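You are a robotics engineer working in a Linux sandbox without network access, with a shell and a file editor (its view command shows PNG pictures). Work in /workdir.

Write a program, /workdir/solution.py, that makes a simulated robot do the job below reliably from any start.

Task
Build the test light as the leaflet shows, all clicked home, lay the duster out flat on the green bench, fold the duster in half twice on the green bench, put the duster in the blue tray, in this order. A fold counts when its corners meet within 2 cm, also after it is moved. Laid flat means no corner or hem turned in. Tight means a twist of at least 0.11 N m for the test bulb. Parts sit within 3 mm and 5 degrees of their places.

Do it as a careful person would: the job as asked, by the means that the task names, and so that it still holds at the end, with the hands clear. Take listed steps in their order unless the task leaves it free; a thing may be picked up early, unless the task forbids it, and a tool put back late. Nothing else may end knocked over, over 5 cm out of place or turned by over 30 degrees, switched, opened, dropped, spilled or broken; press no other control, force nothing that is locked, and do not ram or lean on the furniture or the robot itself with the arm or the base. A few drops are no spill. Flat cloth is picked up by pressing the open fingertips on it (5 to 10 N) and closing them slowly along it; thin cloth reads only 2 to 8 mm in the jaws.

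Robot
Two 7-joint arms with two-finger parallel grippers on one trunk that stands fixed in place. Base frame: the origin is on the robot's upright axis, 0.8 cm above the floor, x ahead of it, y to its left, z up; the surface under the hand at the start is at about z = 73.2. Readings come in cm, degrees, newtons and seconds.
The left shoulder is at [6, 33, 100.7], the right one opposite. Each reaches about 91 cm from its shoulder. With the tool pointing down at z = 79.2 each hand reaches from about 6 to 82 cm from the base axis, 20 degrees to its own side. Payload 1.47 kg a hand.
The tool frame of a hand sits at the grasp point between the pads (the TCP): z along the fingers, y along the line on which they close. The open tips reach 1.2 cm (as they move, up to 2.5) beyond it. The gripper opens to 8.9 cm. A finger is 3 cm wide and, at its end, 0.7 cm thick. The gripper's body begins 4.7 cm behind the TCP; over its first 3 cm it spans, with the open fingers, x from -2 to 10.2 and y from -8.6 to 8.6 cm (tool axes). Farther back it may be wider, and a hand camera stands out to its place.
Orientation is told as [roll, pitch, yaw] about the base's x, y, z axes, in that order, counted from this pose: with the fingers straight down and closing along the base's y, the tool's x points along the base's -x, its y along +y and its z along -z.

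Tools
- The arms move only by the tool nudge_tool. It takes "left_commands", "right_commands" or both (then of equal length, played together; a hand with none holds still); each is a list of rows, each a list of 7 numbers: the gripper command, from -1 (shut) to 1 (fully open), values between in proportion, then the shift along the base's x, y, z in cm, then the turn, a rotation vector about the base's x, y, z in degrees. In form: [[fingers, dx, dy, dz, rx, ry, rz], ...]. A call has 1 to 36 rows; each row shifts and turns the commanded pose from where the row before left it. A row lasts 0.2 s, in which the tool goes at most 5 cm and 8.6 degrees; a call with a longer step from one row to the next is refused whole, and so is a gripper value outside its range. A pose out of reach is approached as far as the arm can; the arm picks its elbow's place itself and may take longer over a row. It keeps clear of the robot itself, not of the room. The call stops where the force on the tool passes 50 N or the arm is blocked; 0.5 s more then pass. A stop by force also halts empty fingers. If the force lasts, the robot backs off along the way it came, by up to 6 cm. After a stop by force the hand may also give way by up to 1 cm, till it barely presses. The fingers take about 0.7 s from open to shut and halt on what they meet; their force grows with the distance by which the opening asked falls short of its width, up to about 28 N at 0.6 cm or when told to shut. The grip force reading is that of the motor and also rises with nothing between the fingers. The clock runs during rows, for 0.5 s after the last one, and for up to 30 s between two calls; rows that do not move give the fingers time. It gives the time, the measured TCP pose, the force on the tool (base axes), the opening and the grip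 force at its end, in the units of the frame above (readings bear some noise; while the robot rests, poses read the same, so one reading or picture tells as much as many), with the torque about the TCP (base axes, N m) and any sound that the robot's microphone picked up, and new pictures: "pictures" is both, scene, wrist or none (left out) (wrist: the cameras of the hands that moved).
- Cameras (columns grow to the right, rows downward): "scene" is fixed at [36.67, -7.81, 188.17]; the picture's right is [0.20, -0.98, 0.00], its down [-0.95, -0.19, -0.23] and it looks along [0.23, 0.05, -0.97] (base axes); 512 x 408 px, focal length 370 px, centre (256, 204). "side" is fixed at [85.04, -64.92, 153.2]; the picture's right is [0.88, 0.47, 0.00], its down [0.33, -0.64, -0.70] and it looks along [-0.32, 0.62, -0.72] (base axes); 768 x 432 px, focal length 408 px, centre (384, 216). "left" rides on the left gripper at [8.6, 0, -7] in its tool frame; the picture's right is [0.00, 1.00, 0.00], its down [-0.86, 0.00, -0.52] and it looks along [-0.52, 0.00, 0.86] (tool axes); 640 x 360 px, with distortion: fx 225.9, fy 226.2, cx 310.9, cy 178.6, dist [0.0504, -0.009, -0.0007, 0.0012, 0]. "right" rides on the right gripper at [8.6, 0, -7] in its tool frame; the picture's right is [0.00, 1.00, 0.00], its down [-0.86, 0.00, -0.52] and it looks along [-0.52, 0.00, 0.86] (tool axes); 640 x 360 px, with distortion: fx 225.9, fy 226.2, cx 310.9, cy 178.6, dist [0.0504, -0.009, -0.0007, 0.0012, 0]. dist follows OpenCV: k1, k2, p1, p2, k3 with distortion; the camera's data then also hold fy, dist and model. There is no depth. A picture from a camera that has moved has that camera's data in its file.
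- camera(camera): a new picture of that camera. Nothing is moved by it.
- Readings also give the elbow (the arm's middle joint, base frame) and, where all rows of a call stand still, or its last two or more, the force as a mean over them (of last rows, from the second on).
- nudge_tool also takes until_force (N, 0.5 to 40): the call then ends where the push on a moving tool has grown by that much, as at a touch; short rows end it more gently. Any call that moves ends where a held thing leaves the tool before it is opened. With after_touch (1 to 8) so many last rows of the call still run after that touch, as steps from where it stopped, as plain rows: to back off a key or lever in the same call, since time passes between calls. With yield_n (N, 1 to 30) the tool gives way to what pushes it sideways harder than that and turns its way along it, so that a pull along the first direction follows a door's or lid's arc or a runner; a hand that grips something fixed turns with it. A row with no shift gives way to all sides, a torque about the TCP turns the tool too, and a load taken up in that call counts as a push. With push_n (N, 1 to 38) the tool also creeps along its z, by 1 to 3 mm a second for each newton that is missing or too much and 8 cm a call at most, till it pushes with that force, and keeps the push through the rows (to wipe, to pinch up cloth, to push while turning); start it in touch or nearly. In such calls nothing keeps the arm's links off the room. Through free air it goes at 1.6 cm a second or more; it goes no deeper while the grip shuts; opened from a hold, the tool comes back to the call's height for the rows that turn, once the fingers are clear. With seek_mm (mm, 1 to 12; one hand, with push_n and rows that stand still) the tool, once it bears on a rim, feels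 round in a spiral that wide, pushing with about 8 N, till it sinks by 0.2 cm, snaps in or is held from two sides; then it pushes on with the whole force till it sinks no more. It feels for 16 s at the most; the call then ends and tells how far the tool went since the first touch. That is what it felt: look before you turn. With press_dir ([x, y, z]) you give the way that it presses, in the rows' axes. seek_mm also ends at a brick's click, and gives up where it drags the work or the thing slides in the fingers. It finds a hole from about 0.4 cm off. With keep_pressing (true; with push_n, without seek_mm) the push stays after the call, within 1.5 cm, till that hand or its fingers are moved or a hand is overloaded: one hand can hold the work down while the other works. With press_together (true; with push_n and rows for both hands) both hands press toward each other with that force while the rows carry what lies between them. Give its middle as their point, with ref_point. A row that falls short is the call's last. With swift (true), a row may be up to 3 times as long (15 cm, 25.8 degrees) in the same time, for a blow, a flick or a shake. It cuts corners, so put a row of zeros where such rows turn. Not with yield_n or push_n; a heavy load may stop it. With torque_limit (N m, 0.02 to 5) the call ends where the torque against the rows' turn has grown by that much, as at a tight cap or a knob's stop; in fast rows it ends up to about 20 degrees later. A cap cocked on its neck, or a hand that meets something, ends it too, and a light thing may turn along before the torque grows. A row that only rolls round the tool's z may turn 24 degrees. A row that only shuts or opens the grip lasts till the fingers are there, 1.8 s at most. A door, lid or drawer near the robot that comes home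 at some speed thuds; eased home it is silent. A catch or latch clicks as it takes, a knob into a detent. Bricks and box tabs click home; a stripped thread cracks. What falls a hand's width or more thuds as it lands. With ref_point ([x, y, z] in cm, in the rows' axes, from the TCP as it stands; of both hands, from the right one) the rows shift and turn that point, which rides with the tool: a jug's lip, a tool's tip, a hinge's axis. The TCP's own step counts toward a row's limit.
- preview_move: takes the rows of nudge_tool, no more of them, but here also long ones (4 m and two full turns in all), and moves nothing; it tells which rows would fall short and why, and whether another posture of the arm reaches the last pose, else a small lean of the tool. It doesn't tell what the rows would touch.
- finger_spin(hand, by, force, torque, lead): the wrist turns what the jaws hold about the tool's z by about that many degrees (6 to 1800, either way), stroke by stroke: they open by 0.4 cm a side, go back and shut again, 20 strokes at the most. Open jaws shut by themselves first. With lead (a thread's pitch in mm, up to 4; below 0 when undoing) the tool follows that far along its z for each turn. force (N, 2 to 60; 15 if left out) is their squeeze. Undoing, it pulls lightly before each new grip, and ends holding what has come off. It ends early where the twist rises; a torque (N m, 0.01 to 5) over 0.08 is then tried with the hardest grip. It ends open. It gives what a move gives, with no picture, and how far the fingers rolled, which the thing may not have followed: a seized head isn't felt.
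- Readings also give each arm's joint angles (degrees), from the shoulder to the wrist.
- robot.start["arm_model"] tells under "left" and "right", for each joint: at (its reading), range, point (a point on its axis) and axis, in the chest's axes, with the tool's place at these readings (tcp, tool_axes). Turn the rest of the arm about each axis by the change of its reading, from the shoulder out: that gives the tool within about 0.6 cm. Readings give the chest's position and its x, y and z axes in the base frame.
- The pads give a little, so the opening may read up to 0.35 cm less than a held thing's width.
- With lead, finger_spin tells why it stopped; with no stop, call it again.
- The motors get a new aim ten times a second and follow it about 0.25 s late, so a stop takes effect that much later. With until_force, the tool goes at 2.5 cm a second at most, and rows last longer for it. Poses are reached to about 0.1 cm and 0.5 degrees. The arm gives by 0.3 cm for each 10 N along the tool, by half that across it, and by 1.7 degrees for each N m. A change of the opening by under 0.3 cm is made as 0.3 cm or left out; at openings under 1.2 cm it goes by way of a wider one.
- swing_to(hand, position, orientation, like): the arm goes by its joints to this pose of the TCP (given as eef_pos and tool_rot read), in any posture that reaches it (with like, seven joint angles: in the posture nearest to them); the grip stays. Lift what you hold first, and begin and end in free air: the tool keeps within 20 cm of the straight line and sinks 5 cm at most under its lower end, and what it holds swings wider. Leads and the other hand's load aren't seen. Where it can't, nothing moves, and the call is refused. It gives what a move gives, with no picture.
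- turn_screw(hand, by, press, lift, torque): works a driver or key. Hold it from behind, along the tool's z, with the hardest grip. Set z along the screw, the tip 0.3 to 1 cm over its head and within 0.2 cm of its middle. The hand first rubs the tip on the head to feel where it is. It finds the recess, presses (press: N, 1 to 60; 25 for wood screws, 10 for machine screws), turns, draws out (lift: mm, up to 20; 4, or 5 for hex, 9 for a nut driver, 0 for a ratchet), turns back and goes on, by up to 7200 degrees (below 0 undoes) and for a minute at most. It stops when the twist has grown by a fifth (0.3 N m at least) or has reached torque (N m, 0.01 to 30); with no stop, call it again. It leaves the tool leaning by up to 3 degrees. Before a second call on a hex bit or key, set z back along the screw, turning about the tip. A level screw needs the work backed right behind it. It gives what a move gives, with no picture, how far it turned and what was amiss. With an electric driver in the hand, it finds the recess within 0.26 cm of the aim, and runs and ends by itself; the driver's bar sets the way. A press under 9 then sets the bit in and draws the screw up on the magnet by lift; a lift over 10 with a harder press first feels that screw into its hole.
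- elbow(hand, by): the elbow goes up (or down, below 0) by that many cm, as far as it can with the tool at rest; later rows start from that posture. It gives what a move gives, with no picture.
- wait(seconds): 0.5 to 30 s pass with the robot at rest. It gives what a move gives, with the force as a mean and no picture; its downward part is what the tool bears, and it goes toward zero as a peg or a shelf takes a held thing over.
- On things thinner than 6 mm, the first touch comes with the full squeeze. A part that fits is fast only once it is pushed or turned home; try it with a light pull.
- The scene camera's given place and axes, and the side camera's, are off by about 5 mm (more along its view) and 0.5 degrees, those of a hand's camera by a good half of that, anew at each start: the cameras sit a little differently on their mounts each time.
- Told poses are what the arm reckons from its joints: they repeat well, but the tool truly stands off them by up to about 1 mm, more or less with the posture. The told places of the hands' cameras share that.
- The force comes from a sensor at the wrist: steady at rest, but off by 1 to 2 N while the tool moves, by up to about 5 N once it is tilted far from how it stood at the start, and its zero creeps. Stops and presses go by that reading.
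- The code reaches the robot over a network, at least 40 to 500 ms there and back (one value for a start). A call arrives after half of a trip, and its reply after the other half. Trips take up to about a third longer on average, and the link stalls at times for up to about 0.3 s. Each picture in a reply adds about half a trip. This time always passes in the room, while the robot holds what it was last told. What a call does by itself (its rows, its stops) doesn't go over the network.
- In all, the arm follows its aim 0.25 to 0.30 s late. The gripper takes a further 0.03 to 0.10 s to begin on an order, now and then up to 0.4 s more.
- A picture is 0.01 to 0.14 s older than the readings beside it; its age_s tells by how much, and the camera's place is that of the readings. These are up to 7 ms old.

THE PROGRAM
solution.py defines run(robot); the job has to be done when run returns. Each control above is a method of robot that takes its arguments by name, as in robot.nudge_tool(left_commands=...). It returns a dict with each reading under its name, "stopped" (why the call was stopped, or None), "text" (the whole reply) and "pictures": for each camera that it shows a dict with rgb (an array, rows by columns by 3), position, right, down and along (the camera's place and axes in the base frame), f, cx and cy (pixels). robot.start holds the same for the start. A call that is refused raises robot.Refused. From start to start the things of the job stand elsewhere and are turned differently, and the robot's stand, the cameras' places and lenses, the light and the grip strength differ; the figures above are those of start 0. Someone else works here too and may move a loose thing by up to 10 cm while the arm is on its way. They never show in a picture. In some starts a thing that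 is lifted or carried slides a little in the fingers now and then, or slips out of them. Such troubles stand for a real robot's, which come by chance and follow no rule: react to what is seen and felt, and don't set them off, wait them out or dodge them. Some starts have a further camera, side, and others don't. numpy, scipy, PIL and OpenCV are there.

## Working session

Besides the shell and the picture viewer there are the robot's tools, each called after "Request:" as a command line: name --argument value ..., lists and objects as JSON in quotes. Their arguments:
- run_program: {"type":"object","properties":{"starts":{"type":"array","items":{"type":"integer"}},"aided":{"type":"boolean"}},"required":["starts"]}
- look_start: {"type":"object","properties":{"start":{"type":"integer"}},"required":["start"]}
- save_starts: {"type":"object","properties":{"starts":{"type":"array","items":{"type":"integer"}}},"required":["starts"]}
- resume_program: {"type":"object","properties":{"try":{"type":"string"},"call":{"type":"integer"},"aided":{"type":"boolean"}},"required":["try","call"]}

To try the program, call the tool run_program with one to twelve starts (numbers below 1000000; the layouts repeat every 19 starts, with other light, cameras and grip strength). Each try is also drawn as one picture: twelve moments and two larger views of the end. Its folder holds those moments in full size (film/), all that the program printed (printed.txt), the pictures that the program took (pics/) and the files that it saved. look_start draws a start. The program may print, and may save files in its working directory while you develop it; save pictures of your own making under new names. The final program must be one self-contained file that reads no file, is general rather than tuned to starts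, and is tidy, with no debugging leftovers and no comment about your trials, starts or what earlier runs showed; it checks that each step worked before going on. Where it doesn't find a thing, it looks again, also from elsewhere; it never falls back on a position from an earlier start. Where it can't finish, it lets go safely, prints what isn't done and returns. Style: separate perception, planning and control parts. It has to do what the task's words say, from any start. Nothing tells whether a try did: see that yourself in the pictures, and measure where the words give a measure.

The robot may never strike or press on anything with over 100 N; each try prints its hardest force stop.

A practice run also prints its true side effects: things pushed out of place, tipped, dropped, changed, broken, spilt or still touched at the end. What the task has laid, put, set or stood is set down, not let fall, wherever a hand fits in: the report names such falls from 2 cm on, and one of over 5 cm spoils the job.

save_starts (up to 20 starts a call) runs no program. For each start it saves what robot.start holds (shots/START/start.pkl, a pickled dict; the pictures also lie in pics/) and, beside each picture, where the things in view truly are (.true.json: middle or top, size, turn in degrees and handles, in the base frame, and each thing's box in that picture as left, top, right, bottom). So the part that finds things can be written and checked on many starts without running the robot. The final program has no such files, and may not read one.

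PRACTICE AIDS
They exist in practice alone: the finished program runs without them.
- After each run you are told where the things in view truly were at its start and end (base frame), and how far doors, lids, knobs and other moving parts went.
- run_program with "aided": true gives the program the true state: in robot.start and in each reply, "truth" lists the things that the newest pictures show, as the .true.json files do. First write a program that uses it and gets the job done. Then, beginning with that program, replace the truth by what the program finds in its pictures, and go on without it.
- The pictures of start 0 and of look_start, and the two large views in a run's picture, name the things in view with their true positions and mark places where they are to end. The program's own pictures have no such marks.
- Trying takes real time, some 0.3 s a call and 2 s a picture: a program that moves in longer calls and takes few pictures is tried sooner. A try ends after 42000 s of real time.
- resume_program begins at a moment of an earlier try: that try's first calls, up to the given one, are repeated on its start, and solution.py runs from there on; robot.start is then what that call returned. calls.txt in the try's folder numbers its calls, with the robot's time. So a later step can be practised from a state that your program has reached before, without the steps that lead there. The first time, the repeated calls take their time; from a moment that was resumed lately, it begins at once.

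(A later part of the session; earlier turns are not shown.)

```bash
cd /workdir && cat > /tmp/e.py <<'E'
import sys; sys.path.insert(0,'/workdir/dev')
from ed import *
sub('55','def landing(self, hem, along, way_up, lean, toe=0, approach=()):','def landing(self, hem, along, way_up, early_lean, lean, toe=0, approach=()):')
sub('55','(*station, 0.6 * lean, 0) for station in approach','(*station, early_lean, 0) for station in approach')
sub('55','''        styles = list(itertools.product((30, 24, 18, 12, 6), {self.toe, 0}))
        costs = [(30 - lean) ** 2 / 50 + (toe != self.toe) * (15 if way_up > 0 else 1) for lean, toe in styles]
''','''        styles = [(*leans, toe) for leans in self.LANDING_LEANS for toe in {self.toe, 0}]
        costs = [(early > lean) + (30 - lean) ** 2 / 50 + (toe != self.toe) * (15 if way_up > 0 else 1) for early, lean, toe in styles]
''')
sub('55','''4.2, 4.2)
''','''4.2, 4.2)
    LANDING_LEANS = (18, 30), (32, 30), (14, 24), (11, 18), (32, 18), (7, 12), (4, 6)
''')
E
python /tmp/e.py; ./build.sh; N=3 python dev/fold1.py 3 9; grep -n "PRINT\|inspect\|took\| set \|over \|survey\| plan" runs/141_start63/log.txt | tail -16 | cut -c1-200 | sed "s/  */ /g; s/[][,'()]//g"; cat src/26_parts.py src/28_bench.py
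```

```text
 3 l+-10,0/20,10>24 r+0,0/25,10>30 -8,27 w0 c7 6s | y28 l-10,0/20,10>24 -9,28 w180 c11 5s | y26 l-10,0/20,10>18 -8,55 w0 c7 4s | y26 l-10,0/20,10>18 -8,55 w0 c7 3s
 9 l+0,0/25,10>18 r+0,0/25,10>30 -12,27 w0 c5 7s | y28 l+-10,0/20,10>30 -1,28 w180 c5 7s | y4 l-0,0/25,10>18 -8,55 w0 c4 6s | y12 l-0,0/25,10>18 -8,55 w0 c4 5s
3: 95 survey #61 v20 False lder -14 8 ring -7 6 bulb 18 10 itch -14 -13 idge 8 11 inal -19 -8 neon -6 20
4: 106 inspect #67 v22 holder True -13.81 7.71 2.  t0 y-90 true -13.82 7.66 1.84 t0
5: 106 plan right 0>0 w3.8 o5.6 grip0. 0. 4.43 to 0. 5.2
6: 118 took #74 3.28
8: 123 PRINT #75 The bulb holder: stopped right hand: the held thing left the tool; the commanded pose is now the measured one; looking again.
9: 129 inspect #80 v24 holder False -13.81 7.71 2.  t0 y-90 true -7.54 4.95 3.04 t64
10: 146 survey #92 v28 False bulb 18 10 itch -14 -13 idge 8 11 inal -19 -9 neon -6 20
11: 211 survey #128 v40 True bulb 18 10 itch -14 -13 idge 8 11 inal -19 -9 neon -6 20
12: 275 survey #165 v52 True ring -7 6 bulb 18 11 itch -14 -13 idge 8 11 inal -19 -8 neon -6 20
13: 275 PRINT #165 Stopped because the bulb holder is nowhere to be seen. Not done: fit the bulb holder; fit the skirt ring; fit the test bulb; fit the switch; fit the fuse bridge; fit the probe termi
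class Finder:
    """Fits a part's silhouette to the pixels of its colour in some views."""

    def __init__(self, part, views, alike=(), covers=()):
        """`alike` are pieces of other things that may look like the part; `covers` are pieces that may hide it."""
        self.part, self.layers = part, []
        for view in views:
            counted = view.unhidden * view.outside(alike)
            own, green = view.colours[part.colour] * counted, view.colours["green"]
            counted *= np.maximum(view.outside(covers), own + green > 0)
            evidence = own - (own == 0) * (0.3 + 0.7 * green) * counted
            self.layers.append((view, own, counted, cv2.GaussianBlur(evidence, (0, 0), 1.2)))

    def overlap(self, pose):
        pieces, total = self.part.at(pose), 0
        for view, _, _, evidence in self.layers:
            window = view.window(np.concatenate(pieces), 1)
            total += np.vdot(view.silhouette(pieces, window), cut_out(evidence, window))
        return float(total)

    def quality(self, pose):
        """1 where the silhouettes are full of the part's colour and there is none round them; 0 for no likeness."""
        pieces, sums = self.part.at(pose), np.full((2, 2), 1e-6)
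        for view, own, counted, _ in self.layers:
            margin = int(0.7 * view.focal[0] / length(view.eye - pose[:3, 3])) + 2
            window = view.window(np.concatenate(pieces), margin)
            inside, own, counted = view.silhouette(pieces, window), cut_out(own, window), cut_out(counted, window)
            around = cv2.dilate(inside, np.ones((2 * margin, 2 * margin))) - cv2.dilate(inside, np.ones((3, 3)))
            telling = np.maximum(own > 0, 0.5 + 0.5 * cut_out(view.colours["green"], window))
            sums += [[np.vdot(inside, own), np.vdot(inside, counted * telling)],
                     [np.vdot(around, own), np.vdot(around, counted)]]
        return sums[0, 0] / (sums[0, 1] + 10) - 2 * sums[1, 0] / (sums[1, 1] + 10)

    def refine(self, pose, resting=True, stride=0.4):
        """The best pose near the given one: slid and turned on its support, or else free in space."""
        middle, per_cm = self.part.middle(pose), 100 / self.part.size.max()
        free = [0, 1, 5] if resting else list(range(6))
        if resting and self.part.is_round and abs(pose[2, 2]) > 0.99:
            free = [0, 1]

        def moved(values):
            change = np.eye(6)[:, free] @ values
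            return pose_of(middle + change[:3], turn(change[3:] * per_cm)) @ shifted(pose, -middle)

        simplex = np.vstack([np.zeros(len(free)), stride * np.eye(len(free))])
        return moved(optimize.minimize(lambda values: -self.overlap(moved(values)), simplex[0], method="Nelder-Mead",
                                       options={"initial_simplex": simplex, "xatol": stride / 30, "fatol": np.inf}).x)

    def marks(self, pose):
        """Above 0 if the face that would be the part's top shows its bore, strip or rocker; below 0 if it is plain."""
        spots = grid((-1, -1), (1, 1), 0.1).reshape(-1, 2)
        spots = spots[length(spots) <= (1 if self.part.is_round else 2)]
        points = apply(pose, at_height(spots * (0.45 * self.part.size[:2] - 0.22), self.part.size[2] - 0.05))
        slope, total = at_height(spots, 1), 0
        for view, *_ in self.layers:
            sight = view.eye - points.mean(0)
            if unit(sight) @ pose[:3, 2] > 0.02 * max(length(sight), 17) and view.sample(view.unhidden, points).min() == 1:
                shades = np.log(view.sample(view.rgb, points) + 40.0)
                contrast = np.std(shades - slope @ np.linalg.lstsq(slope, shades)[0])
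                own, green = (view.sample(view.colours[name], points) for name in (self.part.colour, "green"))
                total += min(contrast / 0.024 - 2, 1 - 10 * np.mean(green > own) + 5 * np.mean(own + green == 0))
        return np.clip(total, -1, 1) * self.part.is_marked

    def fit(self, place):
        """The likeliest way in which the part rests at about that place, and by how much it beats the next one."""
        poses = []
        for tilt in self.part.tilts:
            yaws = [0] if self.part.is_round and tilt in (0, 180) else range(0, 360, 30)
            guesses = [raised(self.part.resting(place, yaw, tilt), support(place)) for yaw in yaws]
            poses.append(self.refine(max(guesses, key=self.overlap), stride=self.part.size.max() / 5))
            if 0 < tilt < 180:
                poses.append(self.refine(self.part.reversed(poses[-1])))
        overlaps = np.array([self.overlap(pose) for pose in poses])
        scores = overlaps / np.abs(overlaps).max(initial=1) + 0.12 * np.array([self.marks(pose) for pose in poses])
        return poses[np.argmax(scores)], np.diff(np.sort(np.r_[-1, scores]))[-1]

    def search(self, low, high):
        """Poses within the rectangle at which the part may lie, the likeliest first."""
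        cell, radius = 0.3, self.part.size.mean() / 2
        places = grid(low, high, cell)
        points = at_height(places, support(places) + self.part.size.min() * 0.6)
        own, counted = (sum(layer[0].sample(layer[k], points) for layer in self.layers) for k in (1, 2))
        share = own / np.maximum(counted, 1)
        near, far = (ndimage.gaussian_filter(share, spread * radius / cell, mode="nearest") for spread in (0.8, 2))
        blobs = near - 1.5 * far
        peaks = (blobs == ndimage.maximum_filter(blobs, int(2 * radius / cell))) & (blobs > 0.03)
        poses = [self.fit(place)[0] for place in places[peaks][np.argsort(-blobs[peaks])[:8]]]
        return [pose for pose in sorted(poses, key=self.quality, reverse=True) if self.quality(pose) > 0.3]


def bench_extent(views):
    """Low and high corner of the part of the bench top that is seen round the board."""
    places = grid((-45, -60), (70, 110), 0.5)
    green = np.max([view.sample(view.colours["green"], at_height(places, 0)) for view in views], 0) > 0.5
    patches, _ = ndimage.label(ndimage.binary_opening(green, iterations=2))
    top = patches == np.argmax(np.bincount(patches.ravel())[1:]) + 1
    xs, ys = places[top.sum(1) > 16, 0, 0], places[0, top.sum(0) > 16, 1]
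    return np.array([xs[0], ys[0]]), np.array([xs[-1], ys[-1]])


def front_edge(views, rough):
    """Where the bench top begins, from those views that can't see the bench's front."""
    places = at_height(grid((rough - 3, -10), (rough + 3, 60), 0.1), 0)
    green = sum(view.sample(view.colours["green"], places) * (view.eye[0] > rough + 1) for view in views).sum(1)
    return places[np.argmax(np.convolve(green, [1, 1, 1, 0, -1, -1, -1], "valid")) + 3, 0, 0] if green.any() else rough


def find_clutter(views, known, low, high, ground=("green",)):
    """Points on whatever stands on the bench besides the known pieces: all space through which no ground is seen."""
    places = grid(np.maximum(low + 1.5, -40), np.minimum(high - 1.5, (34, 90)), 0.6)
    heights = np.r_[np.arange(0.3, CLUTTER_HEIGHT, 0.7), np.arange(CLUTTER_HEIGHT + 1, LEAFLET_HEIGHT, 1.5)]
    layers = []
    for view in views:
        clear = view.outside(known, 3)
        layers.append(np.dstack([sum(view.colours[name] for name in ground), view.unhidden * (1 - clear), view.unhidden * clear]))
    solid = np.zeros(places.shape[:2] + heights.shape, bool)
    for level, height in enumerate(heights):
        seen = np.max([view.sample(layer, at_height(places, height)) for view, layer in zip(views, layers)], 0) > 0.5
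        green, explained, unexplained = np.moveaxis(seen, -1, 0)
        below = solid[..., level - 1] if level else ndimage.binary_opening(~green & (unexplained | ~explained))
        solid[..., level] = below & ~green
    tallest = np.minimum(CLUTTER_EDGE_HEIGHT + 0.3 * ndimage.distance_transform_edt(solid[..., 0]), CLUTTER_HEIGHT)
    solid &= heights < (tallest + LEAFLET_SLOPE * np.maximum(places[..., 0] - low[0] - BACK_ROW, 0))[..., None]
    sides, tops = (solid & ~ndimage.binary_erosion(solid, np.ones(shape)) for shape in ((3, 3, 1), (1, 1, 3)))
    tops[::2], tops[:, ::2], tops[..., 0] = False, False, False
    x, y, z = np.nonzero(sides | tops)
    return at_height(places[x, y], heights[z])


class Scene:
    """What is known of the bench: its extent, the parts' poses and everything else that stands on it."""

    def __init__(self, views):
        self.low, self.high = bench_extent(views)
        self.poses, self.fitted, self.tray = {}, [], None
        self.clutter = find_clutter(views, self.pieces(), self.low, self.high)

    def pieces(self):
        return [BOARD] + RIM_PIECES + [piece for part, pose in self.poses.items() for piece in part.at(pose)]

    def finder(self, part, views):
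        others = [(other.colour, piece) for other, pose in self.poses.items() if other is not part for piece in other.at(pose)]
        alike = RIM_PIECES + [piece for colour, piece in others if colour == part.colour]
        return Finder(part, views, alike, [piece for _, piece in others])

    def update(self, views, low, high):
        """Finds the loose parts within the rectangle anew, each at a place of its own, and then the clutter."""
        self.poses = {part: self.poses[part] for part in self.fitted}
        sightings = []
        for part in (part for part in KIT if part not in self.fitted):
            finder = self.finder(part, views)
            poses = finder.search(np.maximum(low, self.low + 1), high)[:3]
            sightings.append([(part, pose, finder.quality(pose) - 0.45) for pose in poses] + [None])

        def worth(choice):
            found = [sighting for sighting in choice if sighting]
            clash = any(length(a.middle(pose_a) - b.middle(pose_b)) < 0.4 * (a.size[:2].min() + b.size[:2].min())
                        for (a, pose_a, _), (b, pose_b, _) in itertools.combinations(found, 2))
            return -1 if clash else sum(excess * abs(excess) for _, _, excess in found)

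        self.poses.update(sighting[:2] for sighting in max(itertools.product(*sightings), key=worth) if sighting)
        self.clutter = find_clutter(views, self.pieces(), self.low, self.high)

    def update_tray(self, views):
        outline = Outline.find(views, "blue", TRAY_HEIGHT, (self.low[0], 0), self.high + 3)
        middle, sides, yaw = cv2.minAreaRect(outline.points.astype(np.float32)) if outline else (0, 0, 0)
        if np.abs(np.subtract(sides, TRAY_SIDE)).max() > 2:
            raise Mishap("the tray isn't seen")
        self.tray = pose_of(at_height(middle, 0), turn(UP * yaw))

    def update_duster_side(self, views):
        """Finds the tray, the front edge of the bench, and the clutter apart from the duster."""
        self.update_tray(views)
        self.low[0] = front_edge(views, self.low[0])
        self.clutter = find_clutter(views, self.pieces() + [apply(self.tray, TRAY)], self.low, self.high, ("green", "yellow"))

    def space(self, without=(), board=True, more=()):
        things = [apply(pose, part.skin) for part, pose in self.poses.items() if part not in without]
        things += [] if self.tray is None else [apply(self.tray, TRAY_SKIN)]
        return Space(np.concatenate([self.clutter, *more] + things + [BOARD_SKIN] * board), self.high[1] - 0.5)
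```

```bash
cd /workdir && sed -n '74,80p' runs/141_start63/calls.txt | cut -c1-150; python - <<'E'
import sys; sys.path.insert(0,'dev')
from lib import *
import glob
ims=[]
for k in (23,24,25,29):
    v=loadv(glob.glob(f'runs/141_start63/v/{k:03d}*')[0]); c=v.project(np.array([-7.5,5,2.5])); print(k,c.round(),v.eye.round())
    ims.append(cv2.resize(cv2.getRectSubPix(v.rgb[...,::-1].copy(),(150,150),tuple(np.clip(c,0,(639,359)))),(300,300),interpolation=cv2.INTER_CUBIC))
cv2.imwrite('m.png',np.hstack(ims))
E
cat src/50_grasp.py; sed -n '60,140p' src/10_models.py
```

```text
74 131.4 s nudge_tool
75 135.4 s swing_to
76 136.9 s nudge_tool
77 139.5 s swing_to
78 141.3 s nudge_tool
79 142.7 s wait
80 142.9 s camera
23 [410. -33.] [-12.   9.  17.]
24 [276. 153.] [-12.  -4.  27.]
25 [377.  85.] [-10.  15.  34.]
29 [325.  65.] [-13.   3.  26.]
@dataclass
class Transfer:
    """How one hand takes a part and sets it down elsewhere."""

    start: np.ndarray
    goal: np.ndarray
    grip: np.ndarray  # The tool's pose in the part's frame.
    width: float
    opening: float
    into_seat: bool


def closing_lines(part, pose):
    """The nearly level directions in which the jaws can close on the part, each with its width."""
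    axes = pose[:3, :3].T
    if not part.is_round:
        lines = list(zip(axes, part.size))
    elif abs(axes[2, 2]) > 0.85:
        lines = [(unit(np.cross(axes[2], at_height(heading(angle), 0))), part.size[0]) for angle in range(0, 180, 15)]
    else:
        across = unit(np.cross(axes[2], UP))
        lines = [(across, part.size[0]), (axes[2], part.size[2])]
        if part is BULB:
            lines = [(turn(axes[2] * roll) @ across, part.size[0]) for roll in (0, 18, -18, 30, -30)]
    return [(side * line, width) for line, width in lines for side in (1, -1) if abs(line[2]) < 0.52]


class TransferPlanner:
    """Plans the next step that brings a part nearer to its seat."""

    PITCHES = (0, 8, -8, 16, -16, 24, -24, 33, -33, 45, 52, 57, 61)

    def __init__(self, scene, hand, part, pose):
        self.scene, self.hand, self.part, self.pose = scene, hand, part, pose
        self.space = scene.space(without=[part])

    def progress(self, next_hand):
        """Straight into the seat if the part is upright; else stood up or, from upside down, laid down. Or None."""
        tilt, axis = tilt_of(self.pose), self.pose[:3, 2]
        transfer = self.search(lambda line: [axis], None) if tilt < 40 or self.part is BULB else None
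        if transfer or tilt < 10 or self.part is BULB:
            return transfer
        if tilt > 130:
            return self.search(lambda line: [np.cross(line, axis), np.cross(axis, line)], self.free_spots(next_hand))
        return self.search(lambda line: [axis], self.free_spots(next_hand))

    def relocations(self, next_hand):
        """Transfers that only move the part to another spot, or turn it round there."""
        for spot in self.free_spots(next_hand):
            transfer = self.search(lambda line: [UP], [spot])
            if transfer and np.abs(apply(transfer.goal, self.part.corners) - apply(self.pose, self.part.corners)).max() > 1:
                yield transfer

    def step(self, next_hand):
        """A transfer that is progress, or else one after which the next hand can make progress. Or None."""
        return self.progress(next_hand) or next(
            (transfer for transfer in self.relocations(next_hand)
             if TransferPlanner(self.scene, next_hand, self.part, transfer.goal).progress(next_hand)), None)

    def free_spots(self, next_hand):
        """A few roomy places on the bench, within easy reach of the hand that is to go on from there."""
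        places = grid((self.scene.low[0] + 5, -14), (19, 32), 1.5).reshape(-1, 2)
        places = places[support(places) == 0]
        footprints = cKDTree(self.space.points[:, :2])
        behind = places - heading(next_hand.outward(places)) * np.array([6, 12])[:, None, None]
        costs = (length(places - self.pose[:2, 3]) / 30 - np.minimum(footprints.query(places)[0], 7)
                 - np.minimum(footprints.query(behind)[0].min(0), 7) / 2 + np.maximum(self.scene.low[0] + 14 - places[:, 0], 0) / 3)
        for hand in (self.hand, next_hand):
            costs += np.maximum(np.abs(length(places - hand.shoulder[:2]) - 54) - 10, 0) / 3
        spots = []
        for place in places[np.argsort(costs)]:
            if len(spots) < 5 and footprints.query(place)[0] > 3.5 and all(length(place - spot) > 6 for spot in spots):
                spots.append(place)
        return [(spot, self.righting_costs(next_hand, spot)) for spot in spots]

    def righting_costs(self, hand, spot):
        """How hard it is to stand up a part that lies on the spot, for each direction in which its foot may point."""
        yaws = range(0, 360, 15)
        picks = np.array([tips_at(at_height(spot, 1.5), attitude(yaw, heading(yaw) * 57)) for yaw in yaws])
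        costs = np.maximum(*(self.space.strain(hand, raised(picks, dz)) for dz in (0, 4)))
        gaps = self.space.clearance(picks, self.part.size[0] + 1.8)
        costs += np.where(gaps > 0.5, 2 * np.maximum(2 - gaps, 0), np.inf)
        return dict(zip(yaws, costs + 3 * np.isinf(np.roll(costs, 1) + np.roll(costs, -1))))

    def pad_pose(self, rotation, width, upward, floor, offset=0.0, lift=0.0):
        """The tool pose that grips the part with the pads clear of its support, both now and when `upward` is up.

        Also tells how far inside the pads' edges the part's grip point lies.
        """
        corners, line = apply(self.pose, self.part.corners), rotation[:, 1]
        height = self.part.grip_height if tilt_of(self.pose) < 130 else self.part.size[2] - self.part.grip_height
        point = apply(self.pose, UP * height)
        point += line * ((self.part.middle(self.pose) - point) @ line)
        tips = point + rotation @ [offset, 0, 1.3 - lift]
        for direction, gap in ((UP, 0.15 + lift), (upward, floor)):
            lowest = tips @ direction - np.abs(direction @ rotation[:, :2]) @ [PAD_HALF_WIDTH, width / 2 + 1.4]
            tips += direction * max((corners @ direction).min() + gap - lowest, 0)
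        across, _, along = (tips - point) @ rotation
        return tips_at(tips, rotation, width), min(along, PAD_HALF_WIDTH - abs(across))

    def clear_pick(self, rotation, width, upward, floor, least_depth):
        """The best pose, opening and cost of a grip in this attitude, or None if no such grip is clear."""
        best = None
        for lift, offset, slack in itertools.product((0, 0.35, 0.7), (0, 0.6, -0.6, 1.1, -1.1, 1.42, -1.42), (1.8, 0.9)):
            pick, depth = self.pad_pose(rotation, width, upward, floor, offset, lift)
            cost = 2 * max(0.9 - depth, 0) + 1.5 * abs(offset) + lift + 1.8 - slack
            if depth > least_depth and (best is None or cost < best[2]):
                gap = self.space.clearance([raised(pick, dz) for dz in (0, 1.5, 3.5)], width + slack).min()
                cost += 4 * max(0.8 - gap, 0)
                if gap > 0.15 and (best is None or cost < best[2]):
                    best = pick, width + slack, cost
        return best

    def goals(self, righting, spots):
        """Poses in which the part may be set down after that turn, each with a cost."""
        part, rotation = self.part, righting @ self.pose[:3, :3]
        if spots is None:
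            first = bearing(part.seat[:3, 0]) - bearing(rotation[:, 0])
            return [(pose_of(part.seat[:3, 3], turn(UP * (first + yaw)) @ rotation), 0)
                    for yaw in range(0, 360, 15 if part.is_round else 180)]
        goals, lies = [], abs(rotation[2, 2]) < 0.5
        for rank, (spot, yaws) in enumerate(spots):
            for yaw, cost in yaws.items():
                turned = turn(UP * (yaw - bearing(-rotation[:, 2]))) @ rotation
                place = at_height(spot - turned[:2, 2] * part.size[2] / 2, -(part.corners @ turned[2]).min())
                goals.append((pose_of(place, turned), 0.5 * rank + (cost if lies else 0)))
        return goals

    def search(self, stance, spots):
        """The best transfer to one of the spots, or into the seat if there are none.

        `stance` gives, for a closing line, the directions that may point up afterwards.
        """
        floor = self.part.seat_floor if spots is None else min(0.15, self.part.grip_height - 1.5)
        least_depth = 0.75 * (spots is None and self.part is BULB)  # A globe shifts in a shallower grip.
        attitudes = []
        for (line, width), pitch in itertools.product(closing_lines(self.part, self.pose), self.PITCHES):
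            fingers = turn(line * pitch) @ unit(line * line[2] - UP)
            for upward in stance(line):
                lean = np.degrees(np.arccos(np.clip(-fingers @ upward, -1, 1)))
                if abs(line @ upward) < 0.52 and lean < (26 if spots is None and self.part is not BULB else 62):
                    rotation = np.column_stack([np.cross(line, fingers), line, fingers])
                    cost = (abs(pitch) + lean) / (12 if spots is None else 30) + 3 * abs(line[2])
                    attitudes.append(((rotation, width, upward, floor), cost))
        if not attitudes:
            return None
        picks = np.array([self.pad_pose(*grip)[0] for grip, _ in attitudes])
        efforts = np.maximum(*(self.space.strain(self.hand, raised(picks, dz)) for dz in (0, 4)))
        efforts += [cost for _, cost in attitudes]
        stack = [HOLDER, RING, BULB]
        room = self.scene.space(stack if self.part in stack else [self.part], board=False) if spots is None else self.space
        best, lowest = None, np.inf
        for index in np.argsort(efforts):
            grip = attitudes[index][0]
            found = efforts[index] + 0.5 < lowest and self.clear_pick(*grip, least_depth)
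            if not found:
                continue
            pick, opening, cost = found
            goals = self.goals(Rotation.align_vectors([UP], [grip[2]])[0].as_matrix(), spots)
            places = np.array([goal @ inverse(self.pose) @ pick for goal, _ in goals]).reshape(-1, 4, 4)
            costs = [efforts[index] + cost + extra for _, extra in goals]
            options = np.stack([places, raised(places, 2), raised(places, 4)], 1)
            choice, cost = room.best(self.hand, options, costs, grip[1] + 0.9, 0.2, 0.8, lowest)
            if choice is not None:
                best = Transfer(self.pose, goals[choice][0], inverse(self.pose) @ pick, grip[1], opening, spots is None)
                lowest = cost
        return best


def plan_drag(scene, hand, part):
    """From where to where the closed fingertips can drag a hemmed-in part by its top, or None."""
    space, pose = scene.space(without=[part]), scene.poses[part]
    points = apply(pose, part.skin)
    top = points[points[:, 2] > points[:, 2].max() - 0.1].mean(0)
    options, costs = [], []
    for angle, offset, flip in itertools.product(range(0, 360, 15), (0, 1.2), (0, 180)):
        way = at_height(heading(angle), 0)
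        gaps = [space.tree.query(points + way * far)[0].min() for far in (0, 0.4, 1, 2)]
        if gaps == sorted(gaps) and gaps[0] < 3 and top[0] + 2 * way[0] > min(top[0], scene.low[0] + 7):
            press = tips_at(top + way * offset, attitude(angle + flip))
            options.append([press, shifted(press, way * (1.8 - offset)), raised(press, 3)])
            costs.append(offset + 3 * (2 + gaps[0] - gaps[-1]))
    choice, _ = space.best(hand, options, costs, 0, 0.15, 0.5)
    return None if choice is None else options[choice][:2]


def plan_press(space, hand, point, opening):
    """A pose with the fingertips on the point, upright or leaning sideways so that their edge stays level."""
    poses, costs = [], []
    for azimuth, lean in itertools.product(range(0, 360, 15), (0, 8, -8, 16, -16)):
        side = heading(azimuth + 90)
        edge = at_height(side * 0.5 * np.sign(lean), np.radians(abs(lean)) * (0.7 + opening / 2))
        poses.append(tips_at(point + edge, attitude(azimuth, side * lean), opening))
        costs.append(abs(lean) / 5)
    poses = np.array(poses)
    choice, _ = space.best(hand, np.stack([poses, raised(poses, 2)], 1), costs, opening, 0.4)
    if choice is None:
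        raise Mishap("the hand can't get at the part to press it")
    return poses[choice]


def plan_stroke(space, hand, globe):
    """The attitudes of the longest clockwise turn that the hand can make round the bulb's globe, 8 degrees apart."""
    outward = hand.outward(globe)
    for lean in (0, 8, 16, 24):
        rotations = turn(np.arange(136, -137, -8)[:, None] * UP) @ attitude(outward, heading(outward) * lean)
        poses = globe_grip(globe, rotations)
        free = np.isfinite(space.strain(hand, raised(poses, 1))) & (space.clearance(raised(poses, -1), 6.5) > 0.5)
        runs, count = ndimage.label(free)
        longest = runs == np.argmax(np.bincount(runs)[1:]) + 1 if count else free
        if longest.sum() > 14:
            return rotations[longest]
    raise Mishap("the hand has no room to turn the bulb")


def globe_grip(globe, rotation):
    return tips_at(globe + 1.4 * rotation[..., 2], rotation, 2 * GLOBE_RADIUS)


    """Corners of a body turned about z from (height, radius) pairs."""
    return np.concatenate([at_height(heading(np.array(angles)) * radius, z) for z, radius in profile])


def tube(inner, outer, bottom, top):
    return [lathe(*itertools.product((bottom, top), (inner, outer)), angles=(a, a + 10, a + 20)) for a in range(0, 360, 20)]


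def fence(size_x, size_y, wall, bottom, top):
    x, y = size_x / 2, size_y / 2
    walls = box((x, -y, bottom), (x + wall, y, top)), box((-x, y, bottom), (x, y + wall, top))
    return [corners * [side, side, 1] for side in (1, -1) for corners in walls]


def skin(pieces, step=0.4):
    """Points spread over the faces of convex pieces."""
    points = []
    for piece in pieces:
        count = int(length(np.ptp(piece, axis=0)) / step) + 1
        weights = np.array([(i, j, count - i - j) for i in range(count + 1) for j in range(count + 1 - i)]) / count
        points.append((weights @ piece[ConvexHull(piece).simplices]).reshape(-1, 3))
    points = np.concatenate(points)
    return points[np.unique(np.round(points / step), axis=0, return_index=True)[1]]


@dataclass(eq=False)
class Part:
    """A part of the kit. Its frame has the origin under its middle and z up, as it sits in the test light."""

    name: str
    pieces: list
    colour: str
    seat: np.ndarray
    grip_height: float
    is_round: bool = True
    is_marked: bool = True
    tilts: tuple = (0, 90, 180)
    seat_floor: float = 0.85
    seat_depth: float = 0.6

    def __post_init__(self):
        self.corners = np.concatenate(self.pieces)
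        self.size = np.ptp(self.corners, axis=0)
        self.skin = skin(self.pieces)

    def middle(self, pose):
        return pose[..., :3, 3] + pose[..., :3, 2] * self.size[2] / 2

    def at(self, pose):
        return [apply(pose, piece) for piece in self.pieces]

    def resting(self, place, yaw, tilt):
        """Its pose on the bench top; when it lies, its foot points along `yaw`."""
        rotation = turn(UP * (yaw - 90)) @ turn([tilt, 0, 0])
        lowest = (self.corners @ rotation[2]).min()
        return pose_of(at_height(place[:2] - rotation[:2, 2] * self.size[2] / 2, -lowest), rotation)

    def reversed(self, pose):
        """The lying pose turned end for end."""
        return pose_of(self.middle(pose), turn(UP * 180)) @ shifted(pose, -self.middle(pose))


def tilt_of(pose):
    return np.degrees(np.arccos(np.clip(pose[..., 2, 2], -1, 1)))


GLOBE_RADIUS, GLOBE_HEIGHT = 2.25, 5.55
GLOBE = lathe(*[(GLOBE_HEIGHT + z, r) for z, r in heading(np.arange(8, 180, 20.5)) * GLOBE_RADIUS])
HOLDER = Part("bulb holder", [lathe((0, 1.9), (1.8, 1.9)), lathe((1.8, 1.65), (4, 1.65))], "brown",
              pose_of((0, 5.2, 2.2)), 3.3)
RING = Part("skirt ring", tube(1.8, 2.3, 0, 1.8), "pale", pose_of((0, 5.2, 4.0)), 1.4,
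            is_marked=False, tilts=(0,), seat_floor=0.15, seat_depth=2.2)
BULB = Part("test bulb", [lathe((0, 0.6), (0.2, 1.25), (2.4, 1.25)), lathe((2.4, 1.3), (4.6, 2.03)), GLOBE], "pale",
            pose_of((0, 5.2, 4.75)), GLOBE_HEIGHT, is_marked=False, tilts=(0, 80), seat_depth=1.45)
SWITCH = Part("switch", [slab(4, 2.2, 0, 2.0), slab(2.4, 1.3, 2.0, 2.3)], "pale",
              pose_of((0, -0.5, 2.2)), 1.7, is_round=False)
FUSE = Part("fuse bridge", [slab(3.6, 1.4, 0, 2.15)], "black",
            pose_of((2, -5.8, 2.2), turn(UP * 90)), 1.7, is_round=False)
PROBE = Part("probe terminal", [lathe((0, 0.7), (2.2, 0.7))], "blue", pose_of((-2, -7, 2.2)), 1.7)
NEON = Part("pilot neon", [lathe((0, 0.7), (1.55, 0.7), (1.88, 0.5), (2.06, 0.1))], "red",
            pose_of((-2, -4, 2.2)), 1.3, is_marked=False, tilts=(0, 90))
```

View /workdir/m.png

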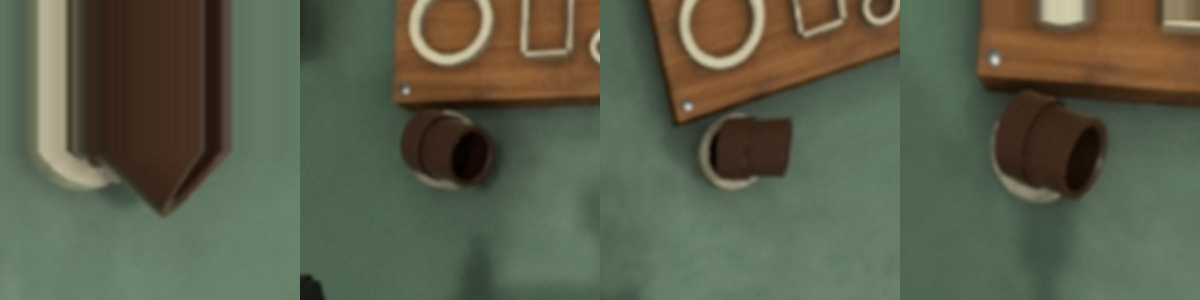

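```bash
cd /workdir && cat > /tmp/e.py <<'E'
import sys; sys.path.insert(0,'/workdir/dev')
from ed import *
sub('26','''        poses = [self.fit(place)[0] for place in places[peaks][np.argsort(-blobs[peaks])[:8]]]
''','''        poses = sorted((self.fit(place)[0] for place in places[peaks][np.argsort(-blobs[peaks])[:8]]), key=self.quality)
        if poses and self.quality(poses[-1]) < 0.6:
            poses[-3:] = [self.propped(pose) for pose in poses[-3:]]
''')
sub('26','''    def search(self''','''    def propped(self, pose):
        """The best pose near a resting one, allowing for a part that has fallen onto another."""
        free = max((self.refine(raised(pose, rise), resting=False) for rise in (0, 1.5)), key=self.overlap)
        return free if -0.3 < apply(free, self.part.corners)[:, 2].min() < 5 and self.overlap(free) > 1.05 * self.overlap(pose) else pose

    def search(self''')
E
python /tmp/e.py; ./build.sh; cat > /tmp/t.py <<'E'
import sys; sys.path.insert(0,'dev')
from lib import *
import glob,time
for ks in (range(25,29),range(29,41)):
  V=[loadv(glob.glob(f'runs/141_start63/v/{k:03d}*')[0]) for k in ks]
  S=Scene.__new__(Scene); S.low,S.high=np.array([-22.5,-60]),np.array([50,68]); S.poses={}; S.fitted=[]; S.tray=None
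  t=time.time(); S.update(V,(-30,-26),(24,32)); print(time.time()-t)
  for p,P in S.poses.items(): print(p.name,p.middle(P).round(1),tilt_of(P).round(),round(S.finder(p,V).quality(P),2),end='; ')
E
python /tmp/t.py
```

```text
5.4271557331085205
bulb holder [-2.5 -8.3  1.9] 90.0 0.64; test bulb [17.9 10.4  1.9] 80.0 0.97; switch [-14.2 -12.9   1.2] 0.0 0.86; fuse bridge [ 7.9 10.9  0.7] 90.0 0.89; probe terminal [-19.   -8.5   0.7] 90.0 0.9; pilot neon [-6.4 19.9  0.7] 90.0 0.86; 15.103870153427124
test bulb [17.9 10.5  1.9] 80.0 0.93; switch [-14.  -12.9   1.2] 0.0 0.9; fuse bridge [ 7.9 10.9  0.7] 90.0 0.82; probe terminal [-18.9  -8.5   0.7] 90.0 0.85; pilot neon [-6.3 19.8  0.7] 90.0 0.92; 
```

```bash
cd /workdir && cat > /tmp/t.py <<'E'
import sys; sys.path.insert(0,'dev')
from lib import *
import glob,time
V=[loadv(glob.glob(f'runs/141_start63/v/{k:03d}*')[0]) for k in range(25,29)]
S=Scene.__new__(Scene); S.low,S.high=np.array([-22.5,-60]),np.array([50,68]); S.poses={}; S.fitted=[]; S.tray=None
F=S.finder(HOLDER,V); f=F.fit
def fit(p):
    P,m=f(p); Q=F.propped(P); print(p.round(1),[(HOLDER.middle(X).round(1),tilt_of(X).round(),round(F.quality(X),2),round(F.overlap(X))) for X in (P,Q)]); return P,m
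F.fit=fit; F.search((-21.5,-26),(24,32)); fit(np.array([-7.5,5]))
ims=[]
for v in V:
    c=tuple(np.clip(v.project(np.array([-4,0,2.5])),0,(639,359))); ims.append(np.vstack([cv2.getRectSubPix(x.copy(),(220,170),c) for x in (v.rgb[...,::-1],np.dstack([v.colours[k]*255 for k in ('pale','green','brown')]).astype(np.uint8))]))
cv2.imwrite('m.png',np.hstack(ims))
E
python /tmp/t.py | sed 's/np.float64//g; s/array//g'; grep -n "def classify\|def colour" -A36 src/20_view.py | head -60
```

```text
[10.9  5.2] [(([10.4,  6.1,  2. ]), (0.0), (0.26), -146), (([10.4,  6.1,  2. ]), (0.0), (0.26), -146)]
[-15.2 -18.8] [(([-14.5, -19.6,   1.9]), (90.0), (-0.34), 2660), (([-14.5, -19.6,   1.9]), (90.0), (-0.34), 2660)]
[-7.1  6.4] [(([-7. ,  6. ,  1.9]), (90.0), (0.37), 124), (([-7. ,  6. ,  1.9]), (90.0), (0.37), 124)]
[  4.6 -18.5] [(([ -0.5, -19.3,   1.9]), (90.0), (-0.28), 2942), (([ -0.5, -19.3,   1.9]), (90.0), (-0.28), 2942)]
[-2.6 -9.8] [(([-2.5, -8.3,  1.9]), (90.0), (0.64), 617), (([-2.5, -8.3,  1.9]), (90.0), (0.64), 617)]
[-6.8 19.6] [(([-7.1, 19.3,  2. ]), (0.0), (0.15), -377), (([-7.1, 19.3,  2. ]), (0.0), (0.15), -377)]
[-4.4 -6.5] [(([ -2.2, -10.3,   4.1]), (90.0), (0.48), 537), (([ -2.5, -12.1,   6.3]), (73.0), (0.78), 807)]
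[-7.5  5. ] [(([-7.3,  5. ,  1.9]), (90.0), (0.26), 126), (([-7.5,  5.2,  3.1]), (114.0), (0.47), 201)]
54:    def colours(self):
55-        """A mask for each colour name. Colours are judged against the bench's green, which evens out the light."""
56-        red, green, blue = np.moveaxis(np.log(cv2.GaussianBlur(self.rgb.astype(np.float32), (0, 0), 0.7) + 6), -1, 0)
57-        shades = np.stack([red - green, blue - green, green])
58-        bench = np.all(np.abs(shades[:2] + 0.24) < 0.22, 0) & (shades[0] + shades[1] < -0.25) & (green > 3.6)
59-        usual = np.median(shades[:, bench], 1) if bench.sum() > 2000 else np.array([-0.17, -0.21, 4.75])
60-        warmth, blueness, light = shades - usual[:, None, None]
61-        masks = {"green": (warmth < 0.115 + 0.12 * np.minimum(light + 0.7, 0)) & (np.abs(blueness + 0.08) < 0.32),
62-                 "blue": (blueness - warmth > 0.45) & (light > -1.8),
63-                 "red": (warmth > 0.8) & (warmth + light > -0.6) & (blueness > -0.4),
64-                 "yellow": (blueness < -0.4) & (warmth + 0.3 * blueness < 0.33)}
65-        rest = ~np.any(list(masks.values()), 0)
66-        masks["wood"] = rest & (warmth > 0.42) & (blueness < -0.1) & (light > -1.0)
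67-        masks["brown"] = rest & ~masks["wood"] & ((warmth > 0.25) & (light < 0.1) | (light < -1.7))
68-        masks["black"] = rest & (warmth < 0.28) & (light < np.minimum(6 * (blueness - 0.13), 0).clip(-0.8))
69-        masks["pale"] = rest & (warmth < 0.34) & (np.abs(blueness) < 0.25) & (light > -0.85)
70-        masks["pale"] = masks["pale"] * np.where(masks["black"], 0.4, 1)
71-        mirroring = (warmth < 0.36) & (light < surroundings(light) - 0.8)
72-        masks["black"] = fill_marks(masks["black"] | mirroring, masks["yellow"])
73-        return {name: (mask * self.unhidden).astype(np.float32) for name, mask in masks.items()}
74-
75-    def sample(self, image, points, outside=0.0):
76-        """Values of an image of this view at the given points."""
77-        pixels = self.project(points).astype(np.float32)
78-        table = pixels.reshape(-1, pixels.shape[-2], 2)
79-        values = cv2.remap(image, table, None, cv2.INTER_LINEAR, borderValue=(outside,) * 4)
80-        return values.reshape(pixels.shape[:-1] + image.shape[2:])
81-
82-    def window(self, points, margin):
83-        """Left, top, width and height of the part of the picture round the points."""
84-        pixels = np.clip(self.project(points), -margin, np.array(self.rgb.shape[1::-1]) + margin)
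85-        return tuple(int(v) for v in (*(pixels.min(0) - margin), *(np.ptp(pixels, axis=0) + 2 * margin)))
86-
87-    def silhouette(self, pieces, window):
88-        """How much of each pixel of the window the convex pieces cover."""
89-        canvas = np.zeros((4 * window[3], 4 * window[2]), np.uint8)
90-        pixels = np.clip((self.project(np.concatenate(pieces)) - window[:2]) * 4 + 1.5, -1e4, 1e4)
```

View /workdir/m.png

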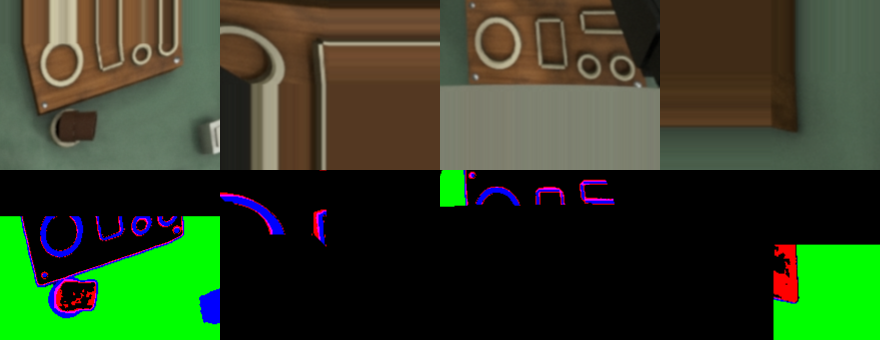

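```bash
cd /workdir && cat > /tmp/t.py <<'E'
import sys; sys.path.insert(0,'dev')
from lib import *
import glob,time
def shades(v):
    red, green, blue = np.moveaxis(np.log(cv2.GaussianBlur(v.rgb.astype(np.float32), (0, 0), 0.7) + 6), -1, 0)
    s = np.stack([red - green, blue - green, green])
    bench = np.all(np.abs(s[:2] + 0.24) < 0.22, 0) & (s[0] + s[1] < -0.25) & (green > 3.6)
    return np.moveaxis(s - np.median(s[:, bench], 1)[:,None,None],0,-1)
R=[]
for d in sorted(glob.glob('runs/141*')+glob.glob('runs/135*')):
    H=[];B=[]
    for f in sorted(glob.glob(d+'/v/*'))[9:34]:
        v=loadv(f); t=v.d['truth'].get('bulb holder')
        if t is None: continue
        c=apply(inverse(v.d['frame']),t['centre']); s=shades(v)
        for L,pts in ((H,c+grid((-1,-1),(1,1),.2).reshape(-1,2)@v.pose[:3,:2].T),(B,at_height(grid((-4,-3),(-3,8),.4).reshape(-1,2),2.2))):
            if v.sample(v.unhidden,pts).min()==1: L.append(np.percentile(v.sample(s,pts),(25,75),axis=0))
    H=np.array(H);B=np.array(B); i=np.argmax(H[:,1,2]*1-9*(H[:,0,0]<.4)); j=np.argmin(B[:,0,2])
    print(d[-2:],'holder lightest',H[i].mean(0)[:2].round(2),H[i,1,2].round(2),'med',np.median(H[:,1,2]).round(2),'| board',np.median(B.mean(1),0).round(2),'darkest',B[j].mean(0).round(2))
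E
python /tmp/t.py
```

```text
39 holder lightest [ 0.59 -0.1 ] -1.02 med -0.63 | board [ 0.58 -0.3  -0.26] darkest [ 0.53 -0.15 -0.48]
40 holder lightest [ 0.49 -0.08] -0.96 med -1.12 | board [ 0.58 -0.29 -0.23] darkest [ 0.57 -0.33 -0.51]
42 holder lightest [ 0.48 -0.09] -1.08 med -1.1 | board [ 0.58 -0.3  -0.3 ] darkest [ 0.57 -0.34 -0.59]
43 holder lightest [ 0.57 -0.17] -1.03 med -0.93 | board [ 0.58 -0.3  -0.21] darkest [ 0.56 -0.3  -0.53]
44 holder lightest [ 0.55 -0.07] -1.05 med -0.95 | board [ 0.58 -0.3  -0.36] darkest [ 0.57 -0.34 -0.56]
45 holder lightest [ 0.48 -0.08] -1.04 med -0.77 | board [ 0.59 -0.31 -0.25] darkest [ 0.58 -0.34 -0.51]
46 holder lightest [ 0.58 -0.16] -1.07 med -1.06 | board [ 0.59 -0.3  -0.28] darkest [ 0.58 -0.34 -0.52]
49 holder lightest [ 0.43 -0.02] -0.8 med -0.91 | board [ 0.59 -0.3  -0.27] darkest [ 0.56 -0.33 -0.51]
50 holder lightest [ 0.68 -0.2 ] -1.0 med -1.0 | board [ 0.59 -0.32 -0.34] darkest [ 0.6  -0.36 -0.52]
51 holder lightest [ 0.56 -0.11] -1.11 med -0.72 | board [ 0.58 -0.3  -0.36] darkest [ 0.59 -0.33 -0.45]
52 holder lightest [ 0.59 -0.17] -1.01 med -1.07 | board [ 0.58 -0.29 -0.25] darkest [ 0.48 -0.14 -0.61]
54 holder lightest [ 0.59 -0.1 ] -0.99 med -0.9 | board [ 0.57 -0.29 -0.21] darkest [ 0.57 -0.33 -0.54]
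57 holder lightest [0.43 0.01] -0.99 med -0.82 | board [ 0.58 -0.3  -0.24] darkest [ 0.56 -0.33 -0.47]
58 holder lightest [ 0.49 -0.11] -1.11 med -1.13 | board [ 0.58 -0.31 -0.32] darkest [ 0.48 -0.15 -0.7 ]
60 holder lightest [ 0.5  -0.06] -0.92 med -1.09 | board [ 0.58 -0.29 -0.26] darkest [ 0.57 -0.33 -0.54]
62 holder lightest [ 0.53 -0.12] -1.01 med -0.95 | board [ 0.57 -0.29 -0.18] darkest [ 0.57 -0.33 -0.42]
63 holder lightest [ 0.51 -0.06] -0.64 med -0.92 | board [ 0.58 -0.31 -0.32] darkest [ 0.57 -0.35 -0.63]
64 holder lightest [ 0.59 -0.14] -1.07 med -0.47 | board [ 0.58 -0.29 -0.26] darkest [ 0.58 -0.34 -0.48]
66 holder lightest [ 0.56 -0.1 ] -0.96 med -1.01 | board [ 0.59 -0.3  -0.24] darkest [ 0.57 -0.33 -0.44]
70 holder lightest [ 0.56 -0.11] -1.03 med -1.03 | board [ 0.58 -0.3  -0.38] darkest [ 0.58 -0.35 -0.62]
71 holder lightest [ 0.6  -0.17] -0.96 med -1.01 | board [ 0.57 -0.3  -0.25] darkest [ 0.53 -0.13 -0.6 ]
72 holder lightest [ 0.43 -0.  ] -0.97 med -0.8 | board [ 0.58 -0.3  -0.24] darkest [ 0.57 -0.34 -0.49]
73 holder lightest [ 0.55 -0.09] -0.96 med -0.54 | board [ 0.58 -0.29 -0.22] darkest [ 0.57 -0.33 -0.5 ]
75 holder lightest [ 0.63 -0.16] -1.07 med -1.07 | board [ 0.58 -0.31 -0.29] darkest [ 0.57 -0.37 -0.61]
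```

```bash
cd /workdir && cat > dev/surv.py <<'E'
import sys; sys.path.insert(0,'dev')
from lib import *
import glob,re
o=[]
for d in sorted(sum((glob.glob('runs/%s*'%a) for a in sys.argv[1:]),[])):
  for n in re.findall(r'survey #\d+ v(\d+) False',open(d+'/log.txt').read())[:2]:
    V=[loadv(glob.glob(f'{d}/v/{k:03d}*')[0]) for k in range(int(n)-4,int(n))]
    S=Scene.__new__(Scene); S.low,S.high=np.array([-22.5,-60]),np.array([50,68]); S.poses={}; S.fitted=[]; S.tray=None
    c=apply(inverse(V[-1].d['frame']),V[-1].d['truth']['bulb holder']['centre'])
    if c[2]>4: continue
    F=S.finder(HOLDER,V); P=F.search((-21.5,-26),(24,32)); e=[length(HOLDER.middle(p)-c) for p in P]
    o.append('%s:%s/%s'%(d[-2:],next(('%.2f(%.1f)'%(F.quality(p),x) for p,x in zip(P,e) if x<2),'-'),next(('%.2f'%F.quality(p) for p,x in zip(P,e) if x>=2),'-')))
print(*o)
E
python dev/surv.py 141 & python dev/surv.py 135; wait
cat > /tmp/e.py <<'E'
import sys; sys.path.insert(0,'/workdir/dev')
from ed import *
sub('20','''rest & ~masks["wood"] & ((warmth''','''rest & ~(masks["wood"] & (light > 3 * blueness - 0.1)) & ((warmth''')
E
python /tmp/e.py; ./build.sh; echo; python dev/surv.py 141 & python dev/surv.py 135; wait
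```

```text
39:0.87(0.2)/0.55 40:0.89(0.4)/- 42:0.90(0.2)/0.75 43:0.90(0.2)/0.54 44:0.87(0.1)/- 45:0.87(0.1)/0.36 46:0.90(0.2)/- 49:0.89(0.2)/0.73 50:0.78(0.2)/- 51:0.87(0.1)/0.59 52:0.92(0.2)/0.40 54:0.94(0.1)/0.39
57:0.89(0.1)/- 58:0.89(0.1)/0.33 60:0.87(0.2)/0.46 62:0.85(0.2)/0.61 63:0.82(0.2)/0.39 63:0.40(0.7)/0.30 64:0.84(0.1)/0.44 66:0.91(0.1)/0.36 66:0.95(0.1)/0.32 70:0.91(0.1)/0.36 71:0.94(0.2)/0.37 72:0.90(0.1)/0.43 73:0.94(0.3)/0.56 75:0.89(0.3)/0.50

39:0.87(0.2)/0.55 40:0.91(0.4)/- 42:0.91(0.2)/0.75 43:0.90(0.2)/0.54 44:0.87(0.1)/- 45:0.88(0.1)/0.42 46:0.90(0.2)/0.34 49:0.89(0.1)/0.73 50:0.80(0.1)/- 51:0.87(0.1)/0.59 52:0.92(0.2)/0.46 54:0.95(0.1)/0.39
57:0.89(0.1)/- 58:0.89(0.1)/0.33 60:0.89(0.2)/0.46 62:0.86(0.2)/0.40 63:0.82(0.2)/0.39 63:0.69(1.2)/0.30 64:0.85(0.1)/0.44 66:0.91(0.1)/0.32 66:0.95(0.1)/0.32 70:0.91(0.1)/0.42 71:0.94(0.2)/0.41 72:0.90(0.1)/0.43 73:0.94(0.3)/0.59 75:0.90(0.3)/0.50
```

```bash
cd /workdir && cp /tmp/src_149/26_parts.py src/ && grep -n "PRINT\|SHORT\|elbow" runs/141_start64/log.txt | cut -c1-170 | uniq -c -f3 | head -12; sed -n '836,852p' runs/141_start64/calls.txt | tr '\n' ';'; grep "look " runs/141_start64/log.txt | tail -3 | cut -c1-100; cat dev/w1.py dev/w2.py dg.sh; ls runs/141_start64/c8*
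```

```text
      1 114: 944 PRINT #591 The duster: its hem wasn't caught well; looking again.
      4 139:1464 PRINT #848 The duster: there is no clear way for the hand; looking again.
836 1395.4 s camera;837 1399.2 s swing_to;838 1400.8 s nudge_tool;839 1402.0 s nudge_tool;840 1404.6 s nudge_tool;841 1405.8 s nudge_tool;842 1408.8 s swing_to;843 1410.4 s nudge_tool;844 1411.5 s wait;845 1411.6 s camera;846 1412.7 s swing_to;847 1413.8 s wait;848 1413.8 s camera;849 1415.0 s swing_to;850 1416.1 s wait;851 1416.2 s camera;852 1417.3 s swing_to;1405 look 64 #818 f0 0.98 v128 0 a0.99 [ 1.3 29.8] 
1421 look 64 #827 f0 0.98 v129 0 a0.99 [-4.2 23.8] 
1449 look 64 #839 f0 0.98 v131 0 a0.98 [ 2.1 22.3] 
RESUME=None; LIMIT[0]=2700
_run=run
def run(robot):
    try:
        if not RESUME: return _run(robot)
        c=load_state(robot,'/workdir/runs/'+RESUME+'.state')
        if c.folder: f=Folder.__new__(Folder); f.cell,f.scene,f.hand=c,c.scene,c.left; f.misses=0; f.is_hem_bent=False; f.__dict__.update(c.folder)
        else:
            b=Builder(c)
            for p in KIT:
                if p not in c.scene.fitted: b.fit(p)
            f=Folder(c)
        f.finish()
    except Exception as e: log('EXC',repr(e),[(f.name,f.lineno) for f in traceback.extract_tb(e.__traceback__) if f.name!='g'][-6:])
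class Done(Exception): pass
_l=Folder.look
def look(f):
    d=_l(f)
    if f.folds and not is_folded(d,f.folds): raise Done
    return d
Folder.look=look
LIMIT[0]=3300
_lg=Hand.let_go; _M=[0]
def lg(h):
    _M[0]+=_TOP[0]>0
    if _M[0]>8: raise Done
    _lg(h)
Hand.let_go=lg
#!/bin/bash
# one line per run: cloth digest
for d in /workdir/runs/$1*; do echo -n "$(basename $d | sed 's/.*start//')($(( $(basename $d | sed 's/.*start//') % 19 ))) $(grep -c STATE $d/log.txt)p $(grep STATE $d/log.txt | tail -1 | awk '{print $NF}') $(grep -c ' f0 ' $d/log.txt)f0: "; sed -n '/ folder /,$p' $d/log.txt | grep -E " look .* f[12] | scoop |PRINT|EXC|STOPPED|heard" | awk '{ if ($2=="look") printf "%s=%s%s|", $5,$6,($8=="0"?"!":""); else if ($2=="scoop") printf "[%s%s]|",$5,($6~/^y/?"":" "$6); else { $1=""; printf "{%s}|", substr($0,2,70)} }' | sed 's/PRINT //g; s/The duster: //g; s/; looking again.//g' | tr '|' '\n' | uniq | tr '\n' ' ' | cut -c1-${2:-420}; echo; done
runs/141_start64/c809.state
runs/141_start64/c818.state
runs/141_start64/c827.state
runs/141_start64/c839.state
```

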